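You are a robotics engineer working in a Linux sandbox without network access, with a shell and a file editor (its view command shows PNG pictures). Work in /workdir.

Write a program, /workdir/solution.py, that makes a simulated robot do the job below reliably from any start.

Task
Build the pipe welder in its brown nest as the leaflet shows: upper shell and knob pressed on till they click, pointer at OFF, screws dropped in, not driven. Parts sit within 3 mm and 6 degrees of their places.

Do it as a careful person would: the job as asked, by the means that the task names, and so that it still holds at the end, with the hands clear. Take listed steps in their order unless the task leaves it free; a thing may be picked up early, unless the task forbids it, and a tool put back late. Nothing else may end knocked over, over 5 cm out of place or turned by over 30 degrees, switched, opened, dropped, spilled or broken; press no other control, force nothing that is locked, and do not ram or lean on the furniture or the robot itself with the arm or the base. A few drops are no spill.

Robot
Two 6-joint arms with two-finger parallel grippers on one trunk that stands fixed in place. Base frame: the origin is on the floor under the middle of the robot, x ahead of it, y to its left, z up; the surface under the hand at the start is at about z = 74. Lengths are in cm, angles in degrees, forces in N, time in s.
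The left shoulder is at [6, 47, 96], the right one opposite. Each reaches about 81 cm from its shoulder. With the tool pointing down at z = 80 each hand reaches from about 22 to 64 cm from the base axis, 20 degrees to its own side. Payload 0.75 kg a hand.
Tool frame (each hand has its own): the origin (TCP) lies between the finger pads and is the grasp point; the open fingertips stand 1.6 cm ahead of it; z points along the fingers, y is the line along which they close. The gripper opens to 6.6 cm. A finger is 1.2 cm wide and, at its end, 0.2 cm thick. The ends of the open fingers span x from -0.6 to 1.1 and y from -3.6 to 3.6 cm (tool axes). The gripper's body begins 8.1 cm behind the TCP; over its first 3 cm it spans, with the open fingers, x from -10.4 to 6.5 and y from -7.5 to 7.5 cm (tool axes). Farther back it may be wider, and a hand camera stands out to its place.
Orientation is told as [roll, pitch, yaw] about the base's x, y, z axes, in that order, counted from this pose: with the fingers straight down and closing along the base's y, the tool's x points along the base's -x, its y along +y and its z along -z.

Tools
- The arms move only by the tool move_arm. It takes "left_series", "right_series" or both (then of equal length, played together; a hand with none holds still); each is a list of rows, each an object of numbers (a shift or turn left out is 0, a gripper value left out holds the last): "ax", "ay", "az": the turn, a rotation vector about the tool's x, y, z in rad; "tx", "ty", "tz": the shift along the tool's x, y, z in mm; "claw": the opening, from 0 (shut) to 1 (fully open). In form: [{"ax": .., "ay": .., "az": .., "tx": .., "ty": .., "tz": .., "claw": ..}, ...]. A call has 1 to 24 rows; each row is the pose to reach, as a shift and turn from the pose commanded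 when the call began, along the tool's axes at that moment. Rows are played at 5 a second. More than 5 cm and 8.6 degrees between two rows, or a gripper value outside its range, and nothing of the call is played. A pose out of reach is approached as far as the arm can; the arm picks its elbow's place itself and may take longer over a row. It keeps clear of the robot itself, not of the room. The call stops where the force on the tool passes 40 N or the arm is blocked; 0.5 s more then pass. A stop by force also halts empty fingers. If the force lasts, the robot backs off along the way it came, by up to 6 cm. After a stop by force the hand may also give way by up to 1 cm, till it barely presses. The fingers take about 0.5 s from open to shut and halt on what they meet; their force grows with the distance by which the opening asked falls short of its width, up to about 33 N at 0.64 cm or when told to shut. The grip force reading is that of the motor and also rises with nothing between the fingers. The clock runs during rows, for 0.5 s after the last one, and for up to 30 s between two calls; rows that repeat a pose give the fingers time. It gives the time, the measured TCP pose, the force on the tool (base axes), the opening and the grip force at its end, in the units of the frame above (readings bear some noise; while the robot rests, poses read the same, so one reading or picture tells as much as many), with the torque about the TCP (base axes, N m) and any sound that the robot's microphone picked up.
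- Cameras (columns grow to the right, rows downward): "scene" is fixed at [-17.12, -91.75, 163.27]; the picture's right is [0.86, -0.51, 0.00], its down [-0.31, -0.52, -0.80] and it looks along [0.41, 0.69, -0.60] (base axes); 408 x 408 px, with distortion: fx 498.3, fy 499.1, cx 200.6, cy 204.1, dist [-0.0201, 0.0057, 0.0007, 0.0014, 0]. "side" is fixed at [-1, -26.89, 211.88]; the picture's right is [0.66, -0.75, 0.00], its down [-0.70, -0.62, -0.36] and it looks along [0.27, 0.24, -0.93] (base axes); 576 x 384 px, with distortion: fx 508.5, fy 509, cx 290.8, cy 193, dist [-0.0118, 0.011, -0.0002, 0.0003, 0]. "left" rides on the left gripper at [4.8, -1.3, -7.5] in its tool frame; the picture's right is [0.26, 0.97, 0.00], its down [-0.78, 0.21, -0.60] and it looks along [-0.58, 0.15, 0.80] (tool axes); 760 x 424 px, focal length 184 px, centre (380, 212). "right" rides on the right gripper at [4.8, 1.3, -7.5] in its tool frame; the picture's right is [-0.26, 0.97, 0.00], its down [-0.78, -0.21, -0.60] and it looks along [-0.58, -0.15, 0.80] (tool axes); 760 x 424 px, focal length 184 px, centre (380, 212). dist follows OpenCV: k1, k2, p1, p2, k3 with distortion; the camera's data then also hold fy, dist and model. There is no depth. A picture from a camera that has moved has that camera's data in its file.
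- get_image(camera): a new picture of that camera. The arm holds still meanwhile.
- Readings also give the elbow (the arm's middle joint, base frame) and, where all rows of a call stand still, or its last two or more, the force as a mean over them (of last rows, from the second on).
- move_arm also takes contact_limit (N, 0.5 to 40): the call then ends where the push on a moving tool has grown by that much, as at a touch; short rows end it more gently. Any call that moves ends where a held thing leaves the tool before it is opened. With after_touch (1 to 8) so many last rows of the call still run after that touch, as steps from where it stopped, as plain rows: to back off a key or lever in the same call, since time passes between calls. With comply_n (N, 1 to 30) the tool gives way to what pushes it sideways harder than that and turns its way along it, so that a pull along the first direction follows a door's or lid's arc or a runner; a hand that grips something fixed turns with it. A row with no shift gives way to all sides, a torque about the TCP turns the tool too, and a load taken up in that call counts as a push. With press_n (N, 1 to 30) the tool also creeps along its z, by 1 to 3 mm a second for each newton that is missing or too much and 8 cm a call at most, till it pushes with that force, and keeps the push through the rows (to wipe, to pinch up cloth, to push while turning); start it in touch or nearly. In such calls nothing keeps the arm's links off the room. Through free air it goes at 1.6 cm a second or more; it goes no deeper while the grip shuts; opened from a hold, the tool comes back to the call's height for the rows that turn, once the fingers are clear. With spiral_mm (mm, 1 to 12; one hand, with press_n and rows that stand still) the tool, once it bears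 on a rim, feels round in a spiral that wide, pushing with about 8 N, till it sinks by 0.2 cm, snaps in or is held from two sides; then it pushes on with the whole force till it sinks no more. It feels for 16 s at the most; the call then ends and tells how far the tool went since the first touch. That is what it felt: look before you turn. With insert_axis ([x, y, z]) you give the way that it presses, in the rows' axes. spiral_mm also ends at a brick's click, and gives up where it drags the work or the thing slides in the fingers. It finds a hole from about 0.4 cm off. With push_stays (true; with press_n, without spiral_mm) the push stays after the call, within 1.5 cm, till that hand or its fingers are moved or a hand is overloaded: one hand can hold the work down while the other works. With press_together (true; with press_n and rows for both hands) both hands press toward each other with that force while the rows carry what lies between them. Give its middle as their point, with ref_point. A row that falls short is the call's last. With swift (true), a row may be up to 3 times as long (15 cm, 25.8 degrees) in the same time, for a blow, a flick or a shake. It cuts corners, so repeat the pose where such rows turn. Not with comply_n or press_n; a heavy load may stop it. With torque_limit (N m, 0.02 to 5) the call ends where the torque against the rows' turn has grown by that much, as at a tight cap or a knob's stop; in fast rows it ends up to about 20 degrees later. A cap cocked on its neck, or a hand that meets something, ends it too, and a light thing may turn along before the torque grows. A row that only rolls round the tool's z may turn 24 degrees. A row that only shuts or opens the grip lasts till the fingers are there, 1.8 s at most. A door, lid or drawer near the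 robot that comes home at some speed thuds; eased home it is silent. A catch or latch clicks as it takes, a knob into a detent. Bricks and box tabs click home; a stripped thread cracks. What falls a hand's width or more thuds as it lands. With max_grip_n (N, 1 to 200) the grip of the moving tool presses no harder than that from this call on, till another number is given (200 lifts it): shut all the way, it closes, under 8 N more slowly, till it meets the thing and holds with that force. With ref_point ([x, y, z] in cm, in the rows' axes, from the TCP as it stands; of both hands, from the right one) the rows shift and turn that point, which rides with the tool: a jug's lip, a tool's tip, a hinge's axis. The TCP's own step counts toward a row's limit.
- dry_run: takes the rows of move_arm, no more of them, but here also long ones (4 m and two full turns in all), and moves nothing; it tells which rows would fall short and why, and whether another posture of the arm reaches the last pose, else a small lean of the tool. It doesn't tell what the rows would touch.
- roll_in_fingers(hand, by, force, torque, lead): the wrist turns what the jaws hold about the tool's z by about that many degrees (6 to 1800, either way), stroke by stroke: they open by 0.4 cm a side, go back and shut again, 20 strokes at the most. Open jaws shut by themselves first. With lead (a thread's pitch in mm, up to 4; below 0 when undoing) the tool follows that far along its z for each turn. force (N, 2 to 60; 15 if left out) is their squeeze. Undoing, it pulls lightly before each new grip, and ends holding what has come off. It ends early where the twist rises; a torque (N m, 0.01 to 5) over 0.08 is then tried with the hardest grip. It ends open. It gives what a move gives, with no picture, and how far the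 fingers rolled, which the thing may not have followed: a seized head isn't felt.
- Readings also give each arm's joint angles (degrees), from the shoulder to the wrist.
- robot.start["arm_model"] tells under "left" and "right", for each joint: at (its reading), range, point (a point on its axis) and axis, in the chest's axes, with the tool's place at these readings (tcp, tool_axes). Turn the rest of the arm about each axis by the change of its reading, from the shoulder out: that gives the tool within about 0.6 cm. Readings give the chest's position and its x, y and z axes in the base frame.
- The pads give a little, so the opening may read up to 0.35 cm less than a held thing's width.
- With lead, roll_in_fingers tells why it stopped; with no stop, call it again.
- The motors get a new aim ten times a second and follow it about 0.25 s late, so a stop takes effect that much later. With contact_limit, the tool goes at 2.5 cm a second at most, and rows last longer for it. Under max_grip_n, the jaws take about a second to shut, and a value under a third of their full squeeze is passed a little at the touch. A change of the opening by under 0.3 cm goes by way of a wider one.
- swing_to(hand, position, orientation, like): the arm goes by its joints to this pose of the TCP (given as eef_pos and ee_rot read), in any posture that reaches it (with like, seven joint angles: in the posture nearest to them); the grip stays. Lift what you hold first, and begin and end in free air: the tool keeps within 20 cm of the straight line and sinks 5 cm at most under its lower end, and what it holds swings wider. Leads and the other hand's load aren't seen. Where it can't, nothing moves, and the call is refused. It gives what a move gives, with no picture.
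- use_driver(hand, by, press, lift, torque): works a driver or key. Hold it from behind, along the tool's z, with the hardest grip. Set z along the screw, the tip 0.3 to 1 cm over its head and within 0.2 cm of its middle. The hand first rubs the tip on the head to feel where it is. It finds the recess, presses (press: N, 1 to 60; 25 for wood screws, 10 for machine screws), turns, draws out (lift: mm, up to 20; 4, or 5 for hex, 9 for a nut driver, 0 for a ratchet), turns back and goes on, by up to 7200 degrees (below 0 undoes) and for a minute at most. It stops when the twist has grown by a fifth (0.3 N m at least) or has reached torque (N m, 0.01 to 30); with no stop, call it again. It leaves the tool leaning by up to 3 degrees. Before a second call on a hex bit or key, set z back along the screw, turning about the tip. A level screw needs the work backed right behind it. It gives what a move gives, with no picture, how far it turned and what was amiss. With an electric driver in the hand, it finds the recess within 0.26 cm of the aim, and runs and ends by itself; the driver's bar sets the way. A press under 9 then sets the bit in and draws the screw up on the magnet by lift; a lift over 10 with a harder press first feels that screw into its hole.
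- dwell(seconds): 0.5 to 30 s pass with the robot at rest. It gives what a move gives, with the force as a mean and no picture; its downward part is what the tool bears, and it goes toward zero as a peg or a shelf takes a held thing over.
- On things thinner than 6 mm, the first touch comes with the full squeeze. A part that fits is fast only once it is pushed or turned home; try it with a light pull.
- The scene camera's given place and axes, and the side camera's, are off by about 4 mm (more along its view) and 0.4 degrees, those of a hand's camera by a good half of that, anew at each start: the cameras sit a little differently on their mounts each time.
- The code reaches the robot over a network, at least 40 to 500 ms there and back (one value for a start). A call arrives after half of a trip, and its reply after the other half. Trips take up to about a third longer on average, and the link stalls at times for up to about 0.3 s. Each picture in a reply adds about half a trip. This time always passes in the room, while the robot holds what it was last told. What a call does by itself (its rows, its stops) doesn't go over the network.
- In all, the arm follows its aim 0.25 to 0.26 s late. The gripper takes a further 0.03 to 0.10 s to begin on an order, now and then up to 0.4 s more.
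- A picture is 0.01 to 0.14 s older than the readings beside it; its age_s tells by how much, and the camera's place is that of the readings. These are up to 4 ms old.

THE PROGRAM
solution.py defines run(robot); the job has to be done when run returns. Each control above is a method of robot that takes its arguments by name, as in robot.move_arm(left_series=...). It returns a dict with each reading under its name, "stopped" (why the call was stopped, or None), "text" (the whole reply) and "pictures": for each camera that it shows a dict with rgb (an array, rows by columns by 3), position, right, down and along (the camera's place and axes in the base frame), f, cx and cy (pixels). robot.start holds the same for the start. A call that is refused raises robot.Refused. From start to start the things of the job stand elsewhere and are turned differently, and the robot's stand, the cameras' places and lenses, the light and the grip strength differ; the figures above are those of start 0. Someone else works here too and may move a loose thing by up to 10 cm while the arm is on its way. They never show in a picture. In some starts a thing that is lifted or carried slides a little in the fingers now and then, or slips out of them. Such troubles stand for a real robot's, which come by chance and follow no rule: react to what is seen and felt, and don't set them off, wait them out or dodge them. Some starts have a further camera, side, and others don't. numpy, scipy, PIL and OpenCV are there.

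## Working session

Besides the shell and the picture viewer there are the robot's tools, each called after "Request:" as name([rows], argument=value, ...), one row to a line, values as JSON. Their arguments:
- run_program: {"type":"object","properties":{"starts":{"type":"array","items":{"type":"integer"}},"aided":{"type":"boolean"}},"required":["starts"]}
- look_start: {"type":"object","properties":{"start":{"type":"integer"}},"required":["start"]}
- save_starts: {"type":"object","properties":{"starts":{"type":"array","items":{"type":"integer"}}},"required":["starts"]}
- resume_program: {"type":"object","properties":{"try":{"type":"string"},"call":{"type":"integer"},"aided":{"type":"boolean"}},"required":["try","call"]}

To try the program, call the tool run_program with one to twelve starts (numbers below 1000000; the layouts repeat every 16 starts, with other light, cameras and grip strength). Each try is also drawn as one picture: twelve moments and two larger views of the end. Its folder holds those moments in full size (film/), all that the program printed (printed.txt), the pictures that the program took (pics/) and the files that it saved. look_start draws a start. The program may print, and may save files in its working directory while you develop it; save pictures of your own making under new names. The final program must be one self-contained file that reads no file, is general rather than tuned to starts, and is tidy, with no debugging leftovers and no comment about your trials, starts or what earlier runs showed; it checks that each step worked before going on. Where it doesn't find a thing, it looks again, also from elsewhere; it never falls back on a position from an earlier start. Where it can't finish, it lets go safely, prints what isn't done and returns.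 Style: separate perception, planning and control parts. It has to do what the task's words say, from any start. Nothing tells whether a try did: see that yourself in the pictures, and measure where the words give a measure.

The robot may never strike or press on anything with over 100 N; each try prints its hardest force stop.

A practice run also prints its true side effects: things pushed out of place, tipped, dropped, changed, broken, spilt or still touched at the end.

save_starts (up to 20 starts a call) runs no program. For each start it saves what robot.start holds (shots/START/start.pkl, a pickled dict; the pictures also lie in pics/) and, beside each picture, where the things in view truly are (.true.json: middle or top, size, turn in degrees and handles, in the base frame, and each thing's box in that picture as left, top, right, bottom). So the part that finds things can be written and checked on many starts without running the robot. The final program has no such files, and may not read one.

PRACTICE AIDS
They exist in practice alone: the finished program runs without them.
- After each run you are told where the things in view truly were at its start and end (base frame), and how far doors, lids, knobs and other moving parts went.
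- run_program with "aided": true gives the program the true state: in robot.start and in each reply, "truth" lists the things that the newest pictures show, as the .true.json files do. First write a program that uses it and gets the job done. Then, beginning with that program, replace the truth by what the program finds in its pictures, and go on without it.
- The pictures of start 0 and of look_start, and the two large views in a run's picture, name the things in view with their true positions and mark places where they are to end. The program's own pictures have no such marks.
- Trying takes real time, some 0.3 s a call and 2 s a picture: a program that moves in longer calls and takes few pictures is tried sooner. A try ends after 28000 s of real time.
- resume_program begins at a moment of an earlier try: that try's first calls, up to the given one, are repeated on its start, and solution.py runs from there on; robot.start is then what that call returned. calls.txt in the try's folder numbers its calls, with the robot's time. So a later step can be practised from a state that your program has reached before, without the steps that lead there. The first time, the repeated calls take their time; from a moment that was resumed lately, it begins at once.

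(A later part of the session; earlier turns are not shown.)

Request:
run_program(starts=[0,4,5,7,12,15], aided=true)

```text
start 0: the program ran to its end; ended at 217 s after 136 calls; force stops 0; side effects: none; picture: runs/023_start0/film.png
truly, at the start (base frame, cm): lower shell middle [32.2, 34.4, 74.9], turned -92.0 degrees; heater unit middle [55.9, 24.5, 75.8], turned 88.0 degrees; green indicator middle [47.7, -21.6, 76.2], turned -90.0 degrees; red indicator middle [47.7, -26.2, 76.2], turned -90.0 degrees; lamp keeper middle [28.6, -10.1, 74.6], turned -45.0 degrees; shaft bush middle [42.8, -27.2, 74.6], turned -102.0 degrees; dial thermostat middle [55.0, -13.7, 76.1], turned -174.0 degrees; terminal block middle [63.6, -31.3, 75.0], turned 81.0 degrees; blue capacitor middle [35.0, -38.5, 75.0], turned -126.0 degrees; rocker switch middle [41.3, -18.4, 74.8], turned -116.0 degrees; mains inlet middle [60.5, -11.7, 74.8], turned 171.0 degrees; mica shield middle [58.4, -33.0, 76.0], turned -90.0 degrees; upper shell middle [34.9, -28.7, 74.9], turned -90.0 degrees; pointer knob middle [52.2, -37.9, 75.4], turned 94.0 degrees; leaflet middle [74.7, 7.3, 87.3], turned -87.0 degrees
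truly, at the end (base frame, cm): lower shell middle [32.2, 34.4, 74.9], turned -92.0 degrees; heater unit middle [55.9, 24.5, 75.8], turned 88.0 degrees; green indicator middle [47.7, -21.6, 76.2], turned -90.0 degrees; red indicator middle [47.7, -26.2, 76.2], turned -90.0 degrees; lamp keeper middle [28.6, -10.1, 74.6], turned -45.0 degrees; shaft bush middle [42.8, -27.2, 74.6], turned -102.0 degrees; dial thermostat middle [55.0, -13.7, 76.1], turned -174.0 degrees; terminal block middle [63.6, -31.3, 75.0], turned 81.0 degrees; blue capacitor middle [35.0, -38.5, 75.0], turned -126.0 degrees; rocker switch middle [41.3, -18.4, 74.8], turned -116.0 degrees; mains inlet middle [60.5, -11.7, 74.8], turned 171.0 degrees; mica shield middle [58.4, -33.0, 76.0], turned -90.0 degrees; shell screw middle [28.6, -25.2, 75.1], turned 145.0 degrees; shell screw middle [38.4, -34.0, 75.3], turned -60.0 degrees; upper shell middle [35.0, -28.7, 74.9], turned -90.0 degrees; pointer knob middle [52.2, -37.9, 75.4], turned 94.0 degrees

start 4: the program ran to its end; ended at 384 s after 258 calls; force stops 0; side effects: pw screw on the floor; picture: runs/023_start4/film.png
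truly, at the start (base frame, cm): lower shell middle [34.2, 28.7, 74.9], turned -173.0 degrees; heater unit middle [54.2, 30.2, 76.1], turned -12.0 degrees; lamp keeper middle [32.3, -11.8, 74.6], turned 73.0 degrees; shaft bush middle [52.3, -36.7, 75.2], turned -106.0 degrees; dial thermostat middle [54.1, -29.6, 76.7], turned 165.0 degrees; terminal block middle [54.1, -21.4, 75.0], turned -92.0 degrees; blue capacitor middle [66.3, -30.9, 75.0], turned -29.0 degrees; rocker switch middle [75.3, -32.5, 74.8], turned -171.0 degrees; mains inlet middle [43.3, -31.0, 74.8], turned 84.0 degrees; mica shield middle [58.4, -38.0, 76.0], turned -90.0 degrees; upper shell middle [34.1, -30.9, 74.9], turned -89.0 degrees; pointer knob middle [41.1, -42.7, 74.8], turned -174.0 degrees
truly, at the end (base frame, cm): lower shell middle [34.2, 28.7, 74.9], turned -173.0 degrees; heater unit middle [54.2, 30.2, 76.1], turned -12.0 degrees; lamp keeper middle [32.3, -11.8, 74.6], turned 73.0 degrees; shaft bush middle [52.3, -36.7, 75.2], turned -106.0 degrees; dial thermostat middle [54.1, -29.6, 76.7], turned 165.0 degrees; terminal block middle [54.1, -21.4, 75.0], turned -92.0 degrees; blue capacitor middle [66.3, -30.9, 75.0], turned -29.0 degrees; rocker switch middle [75.3, -32.5, 74.8], turned -171.0 degrees; mains inlet middle [43.3, -31.0, 74.8], turned 84.0 degrees; mica shield middle [58.4, -38.0, 76.0], turned -90.0 degrees; shell screw middle [28.2, -24.7, 75.2], turned 178.0 degrees; shell screw middle [28.4, -42.8, 74.2], turned -49.0 degrees; upper shell middle [34.1, -30.9, 74.9], turned -90.0 degrees; pointer knob middle [41.1, -42.7, 74.8], turned -174.0 degrees; black test lead middle [38.7, -57.6, 74.2]; green test lead middle [38.7, -68.4, 74.2]

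start 5: the program ran to its end; ended at 344 s after 197 calls; force stops 1, the hardest at 40 N; side effects: pw screw on the floor; picture: runs/023_start5/film.png
truly, at the start (base frame, cm): lower shell middle [33.8, 26.1, 74.9], turned -101.0 degrees; heater unit middle [51.0, 22.3, 75.8], turned 10.0 degrees; green indicator middle [47.7, -26.6, 76.2], turned -90.0 degrees; red indicator middle [47.7, -31.2, 76.2], turned -90.0 degrees; lamp keeper middle [29.6, -16.1, 74.6], turned -95.0 degrees; shaft bush middle [55.4, -27.9, 75.2], turned -151.0 degrees; dial thermostat middle [31.3, -9.9, 76.1], turned -55.0 degrees; terminal block middle [51.6, -25.3, 75.6], turned 110.0 degrees; blue capacitor middle [53.4, -35.1, 75.6], turned 43.0 degrees; rocker switch middle [36.9, -42.8, 74.8], turned 31.0 degrees; mains inlet middle [49.1, -34.9, 75.4], turned -10.0 degrees; mica shield middle [58.4, -38.0, 76.0], turned -90.0 degrees; upper shell middle [32.7, -31.6, 74.9], turned -95.0 degrees; pointer knob middle [54.9, -44.3, 74.8], turned 65.0 degrees; leaflet middle [74.7, -0.1, 87.3], turned -83.0 degrees
truly, at the end (base frame, cm): lower shell middle [33.8, 26.1, 74.9], turned -101.0 degrees; heater unit middle [51.0, 22.3, 75.8], turned 10.0 degrees; green indicator middle [47.7, -26.6, 76.2], turned -90.0 degrees; red indicator middle [47.7, -31.2, 76.2], turned -90.0 degrees; lamp keeper middle [29.6, -16.1, 74.6], turned -95.0 degrees; shaft bush middle [55.4, -27.9, 75.2], turned -151.0 degrees; dial thermostat middle [31.3, -9.9, 76.1], turned -55.0 degrees; terminal block middle [51.6, -25.3, 75.6], turned 110.0 degrees; blue capacitor middle [53.4, -35.1, 75.6], turned 43.0 degrees; rocker switch middle [36.9, -42.8, 74.8], turned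 31.0 degrees; mains inlet middle [49.1, -34.9, 75.4], turned -10.0 degrees; mica shield middle [58.4, -38.0, 76.0], turned -90.0 degrees; shell screw middle [34.7, -44.4, 74.2], turned -85.0 degrees; shell screw middle [35.7, -37.2, 75.3], turned 177.0 degrees; upper shell middle [32.8, -31.6, 74.9], turned -95.0 degrees; pointer knob middle [54.9, -44.3, 74.8], turned 65.0 degrees

start 7: the program ran to its end; ended at 207 s after 123 calls; force stops 0; side effects: none; picture: runs/023_start7/film.png
truly, at the start (base frame, cm): lower shell middle [32.3, 33.8, 74.9], turned -86.0 degrees; heater unit middle [54.5, 36.6, 75.9], turned 124.0 degrees; green indicator middle [47.7, -21.6, 76.2], turned -90.0 degrees; red indicator middle [47.7, -26.2, 76.2], turned -90.0 degrees; lamp keeper middle [31.1, -14.1, 74.6], turned 85.0 degrees; shaft bush middle [66.6, -35.8, 74.6], turned -168.0 degrees; dial thermostat middle [58.3, -14.0, 76.1], turned -2.0 degrees; terminal block middle [53.1, -37.1, 75.6], turned 117.0 degrees; blue capacitor middle [50.5, -32.0, 75.6], turned -141.0 degrees; rocker switch middle [28.7, -10.0, 74.8], turned -15.0 degrees; mains inlet middle [57.9, -29.7, 75.4], turned 157.0 degrees; mica shield middle [58.4, -33.0, 76.0], turned -90.0 degrees; upper shell middle [33.9, -27.6, 74.9], turned -85.0 degrees; pointer knob middle [43.6, -34.3, 75.1], turned -125.0 degrees; black test lead middle [38.7, -52.6, 74.2]; black test plug middle [52.1, -50.0, 74.6], turned -90.0 degrees
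truly, at the end (base frame, cm): lower shell middle [32.3, 33.8, 74.9], turned -86.0 degrees; heater unit middle [54.5, 36.6, 75.9], turned 124.0 degrees; green indicator middle [47.7, -21.6, 76.2], turned -90.0 degrees; red indicator middle [47.7, -26.2, 76.2], turned -90.0 degrees; lamp keeper middle [31.1, -14.1, 74.6], turned 85.0 degrees; shaft bush middle [66.6, -35.8, 74.6], turned -168.0 degrees; dial thermostat middle [58.3, -14.0, 76.1], turned -2.0 degrees; terminal block middle [53.1, -37.1, 75.6], turned 117.0 degrees; blue capacitor middle [50.5, -32.0, 75.6], turned -141.0 degrees; rocker switch middle [28.7, -10.0, 74.8], turned -15.0 degrees; mains inlet middle [57.9, -29.7, 75.4], turned 157.0 degrees; mica shield middle [58.4, -33.0, 76.0], turned -90.0 degrees; shell screw middle [26.6, -23.6, 74.2], turned 14.0 degrees; shell screw middle [37.7, -32.6, 75.3], turned -43.0 degrees; upper shell middle [33.9, -27.7, 74.9], turned -86.0 degrees; pointer knob middle [43.6, -34.3, 75.1], turned -125.0 degrees

start 12: the program ran to its end; ended at 179 s after 119 calls; force stops 0; side effects: none; picture: runs/023_start12/film.png
truly, at the start (base frame, cm): lower shell middle [35.7, 19.0, 74.9], turned -14.0 degrees; heater unit middle [53.4, 19.8, 76.1], turned -57.0 degrees; green indicator middle [47.7, -31.6, 76.2], turned -90.0 degrees; red indicator middle [47.7, -36.2, 76.2], turned -90.0 degrees; lamp keeper middle [61.0, -21.6, 74.6], turned -46.0 degrees; shaft bush middle [37.7, -49.6, 74.6], turned 154.0 degrees; dial thermostat middle [30.5, -24.9, 76.1], turned 86.0 degrees; terminal block middle [60.8, -3.3, 75.0], turned -87.0 degrees; blue capacitor middle [31.8, -20.4, 75.0], turned 176.0 degrees; rocker switch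 middle [30.8, 0.0, 74.8], turned -56.0 degrees; mains inlet middle [57.1, -27.5, 74.7], turned 75.0 degrees; mica shield middle [58.4, -43.0, 76.0], turned -90.0 degrees; upper shell middle [37.1, -39.5, 74.9], turned -88.0 degrees; pointer knob middle [52.4, -43.5, 75.4], turned 83.0 degrees
truly, at the end (base frame, cm): lower shell middle [35.7, 19.0, 74.9], turned -14.0 degrees; heater unit middle [53.4, 19.8, 76.1], turned -57.0 degrees; green indicator middle [47.7, -31.6, 76.2], turned -90.0 degrees; red indicator middle [47.7, -36.2, 76.2], turned -90.0 degrees; shaft bush middle [37.7, -49.6, 74.6], turned 154.0 degrees; dial thermostat middle [30.5, -24.9, 76.1], turned 86.0 degrees; terminal block middle [60.8, -3.3, 75.0], turned -87.0 degrees; blue capacitor middle [31.8, -20.4, 75.0], turned 176.0 degrees; rocker switch middle [30.8, 0.0, 74.8], turned -56.0 degrees; mains inlet middle [57.1, -27.5, 74.7], turned 75.0 degrees; mica shield middle [58.4, -43.0, 76.0], turned -90.0 degrees; shell screw middle [36.6, -43.4, 74.2], turned -101.0 degrees; shell screw middle [40.6, -44.6, 75.3], turned -178.0 degrees; upper shell middle [36.9, -39.5, 74.9], turned -88.0 degrees; pointer knob middle [52.4, -43.5, 75.4], turned 83.0 degrees; black test lead middle [38.7, -62.6, 74.2]

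start 15: the program crashed; ended at 45 s after 23 calls; force stops 0; side effects: none; picture: runs/023_start15/film.png
truly, at the start (base frame, cm): lower shell middle [33.5, 28.4, 74.9], turned -77.0 degrees; heater unit middle [54.8, 29.2, 76.0], turned 164.0 degrees; green indicator middle [47.7, -21.6, 76.2], turned -90.0 degrees; red indicator middle [47.7, -26.2, 76.2], turned -90.0 degrees; lamp keeper middle [66.4, -33.3, 74.6], turned -67.0 degrees; shaft bush middle [58.8, -23.6, 75.2], turned -59.0 degrees; dial thermostat middle [56.0, -11.8, 76.1], turned -13.0 degrees; terminal block middle [68.9, -26.1, 75.0], turned -83.0 degrees; blue capacitor middle [29.6, 4.1, 75.0], turned -106.0 degrees; rocker switch middle [30.8, -2.7, 74.8], turned 149.0 degrees; mains inlet middle [27.5, -15.5, 74.8], turned -67.0 degrees; mica shield middle [58.4, -33.0, 76.0], turned -90.0 degrees; upper shell middle [34.9, -30.6, 74.9], turned 105.0 degrees; pointer knob middle [49.2, -34.2, 75.4], turned -5.0 degrees
truly, at the end (base frame, cm): lower shell middle [33.5, 28.4, 74.9], turned -77.0 degrees; heater unit middle [54.8, 29.2, 76.0], turned 164.0 degrees; green indicator middle [47.7, -21.6, 76.2], turned -90.0 degrees; red indicator middle [47.7, -26.2, 76.2], turned -90.0 degrees; lamp keeper middle [66.4, -33.3, 74.6], turned -67.0 degrees; shaft bush middle [58.8, -23.6, 75.2], turned -59.0 degrees; dial thermostat middle [56.0, -11.8, 76.1], turned -13.0 degrees; terminal block middle [68.9, -26.1, 75.0], turned -83.0 degrees; blue capacitor middle [29.6, 4.1, 75.0], turned -106.0 degrees; rocker switch middle [30.8, -2.7, 74.8], turned 149.0 degrees; mains inlet middle [27.5, -15.5, 74.8], turned -67.0 degrees; mica shield middle [58.4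, -33.0, 76.0], turned -90.0 degrees; shell screw middle [57.7, 9.0, 75.7], turned -90.0 degrees; shell screw middle [57.7, 5.5, 75.7], turned -31.0 degrees; shell screw middle [57.7, 2.0, 75.7], turned -90.0 degrees; shell screw middle [57.7, -1.5, 75.7], turned -90.0 degrees
Traceback (most recent call last):
  File "solution.py", line 17, in run
    note('PLAN',n,m.grasp.lean); w.pick(n,m); w.insert(w.load); w.is_seated(n,a); sc.seat_part(n); dev_truth(R,sc,n,s)
                                 ~~~~~~^^^^^
  File "/workdir/src/j_work.py", line 107, in pick
    self.find_held(load, lookout.look(arm, load))
    ~~~~~~~~~~~~~~^^^^^^^^^^^^^^^^^^^^^^^^^^^^^^^
  File "/workdir/src/j_work.py", line 56, in find_held
    raise Mishap("the %s slipped out" % load.name)
lib.Mishap: the screw 2 slipped out

During handling of the above exception, another exception occurred:

Traceback (most recent call last):
  File "solution.py", line 19, in run
    note('MISHAP',str(e)); a.rise(3); k.look(a); dev_truth(R,sc,n,s)
                           ~~~~~~^^^
  File "/workdir/src/g_arm.py", line 147, in rise
    self._follow([self.calibration.joints(shifted(start, lift * UP)) for lift in lifts], gap)
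    ~~~~~~~~~~~~^^^^^^^^^^^^^^^^^^^^^^^^^^^^^^^^^^^^^^^^^^^^^^^^^^^^^^^^^^^^^^^^^^^^^^^^^^^^^
  File "/workdir/src/g_arm.py", line 81, in _follow
    self._send(aims, gap, **options)
    ~~~~~~~~~~^^^^^^^^^^^^^^^^^^^^^^
  File "/workdir/src/g_arm.py", line 72, in _send
    raise Mishap(self.reply["stopped"])
lib.Mishap: stopped in row 1 (right hand): the held thing left the tool; the commanded pose is now the measured one
```

```bash
cd /workdir; ls; wc -l src/*.py dev/*.py; cat solution.py; ls runs | tail -10
```

```text
dev
pics
runs
shots
solution.py
src
start0
v
   226 src/a_geometry.py
   249 src/b_shapes.py
   264 src/c_vision.py
   115 src/d_scene.py
    47 src/da_station.py
   253 src/db_evidence.py
   132 src/e_kinematics.py
    66 src/f_eye.py
   184 src/g_arm.py
   259 src/h_plan.py
   176 src/i_look.py
   301 src/j_work.py
     9 dev/an1.py
    19 dev/an2.py
    26 dev/an3.py
     8 dev/an4.py
    84 dev/base.py
    16 dev/crops.py
    40 dev/f_big.py
    33 dev/f_finger.py
    21 dev/f_fric.py
    34 dev/f_joint.py
    33 dev/f_kin.py
    32 dev/f_kin2.py
    28 dev/f_kin3.py
    34 dev/f_lower.py
    54 dev/f_small.py
    30 dev/f_station.py
    17 dev/f_station2.py
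    27 dev/f_station3.py
    32 dev/f_upper.py
     9 dev/fits.py
    56 dev/fitter.py
   176 dev/lib.py
    12 dev/mkviews.py
    49 dev/mosaic.py
     5 dev/o1.py
    21 dev/o2.py
    11 dev/o3.py
     6 dev/o4.py
    15 dev/replay.py
    13 dev/s2.py
    16 dev/scanposes.py
    21 dev/sheet.py
     4 dev/t1.py
     9 dev/t2.py
    28 dev/t_col.py
     8 dev/t_ev.py
    14 dev/t_false.py
    22 dev/t_plan.py
    15 dev/t_stock.py
  3359 total
import sys; sys.path.insert(0,'/workdir/dev')
import lib
from lib import *
def run(robot):
    s,R=dev_robot(robot); k=Lookout(R); k.find_station(); sc=k.scene; M=sc.station@inverse(station_pose(s))
    F,leaf=pickle.load(open('/tmp/found%d.pkl'%(s%16),'rb')); sc.leaflet=M@leaf; sc.places.update({n:M@p for n,p in F.items()})
    a=k.arms[1]; k.calibrate(a); w=Worker(k); w.arms=[a]; k.arms_near=lambda p:[a]
    k.inspect('upper shell'); P=sc.places['upper shell']; low=sc.places['lower shell']
    sc.seated=['lower shell','upper shell']; sc.seat_part('upper shell',P); sc.places['other']=None; del sc.places['other']
    SH=SHAPES['lower shell']; KINDS['lower shell'].shape=block(0,.1,0,.1,1.9,2,YELLOW)
    for i in range(5):
        n='screw %d'%(i+1); v=(i+s)%5; kind=KINDS[n]
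        kind.depth,lib.SCREW_GAP=[(.55,.25),(.55,0),(.95,.25),(.3,.25),(.55,.36)][v]; note('VARIANT',v); kind.drop=.7
        try:
            m=Planner(sc,[a],n).direct(sc.places[n])
            if m is None: note('NOPLAN'); continue
            note('PLAN',n,m.grasp.lean); w.pick(n,m); w.insert(w.load); w.is_seated(n,a); sc.seat_part(n); dev_truth(R,sc,n,s)
        except Mishap as e:
            note('MISHAP',str(e)); a.rise(3); k.look(a); dev_truth(R,sc,n,s)
            a.travel(PARKED['right'],None,CRUISE); a.set_gap(2); w.load=None; sc.places.pop(n,None)
022_start14
022_start15
022_start8
022_start9
023_start0
023_start12
023_start15
023_start4
023_start5
023_start7
```

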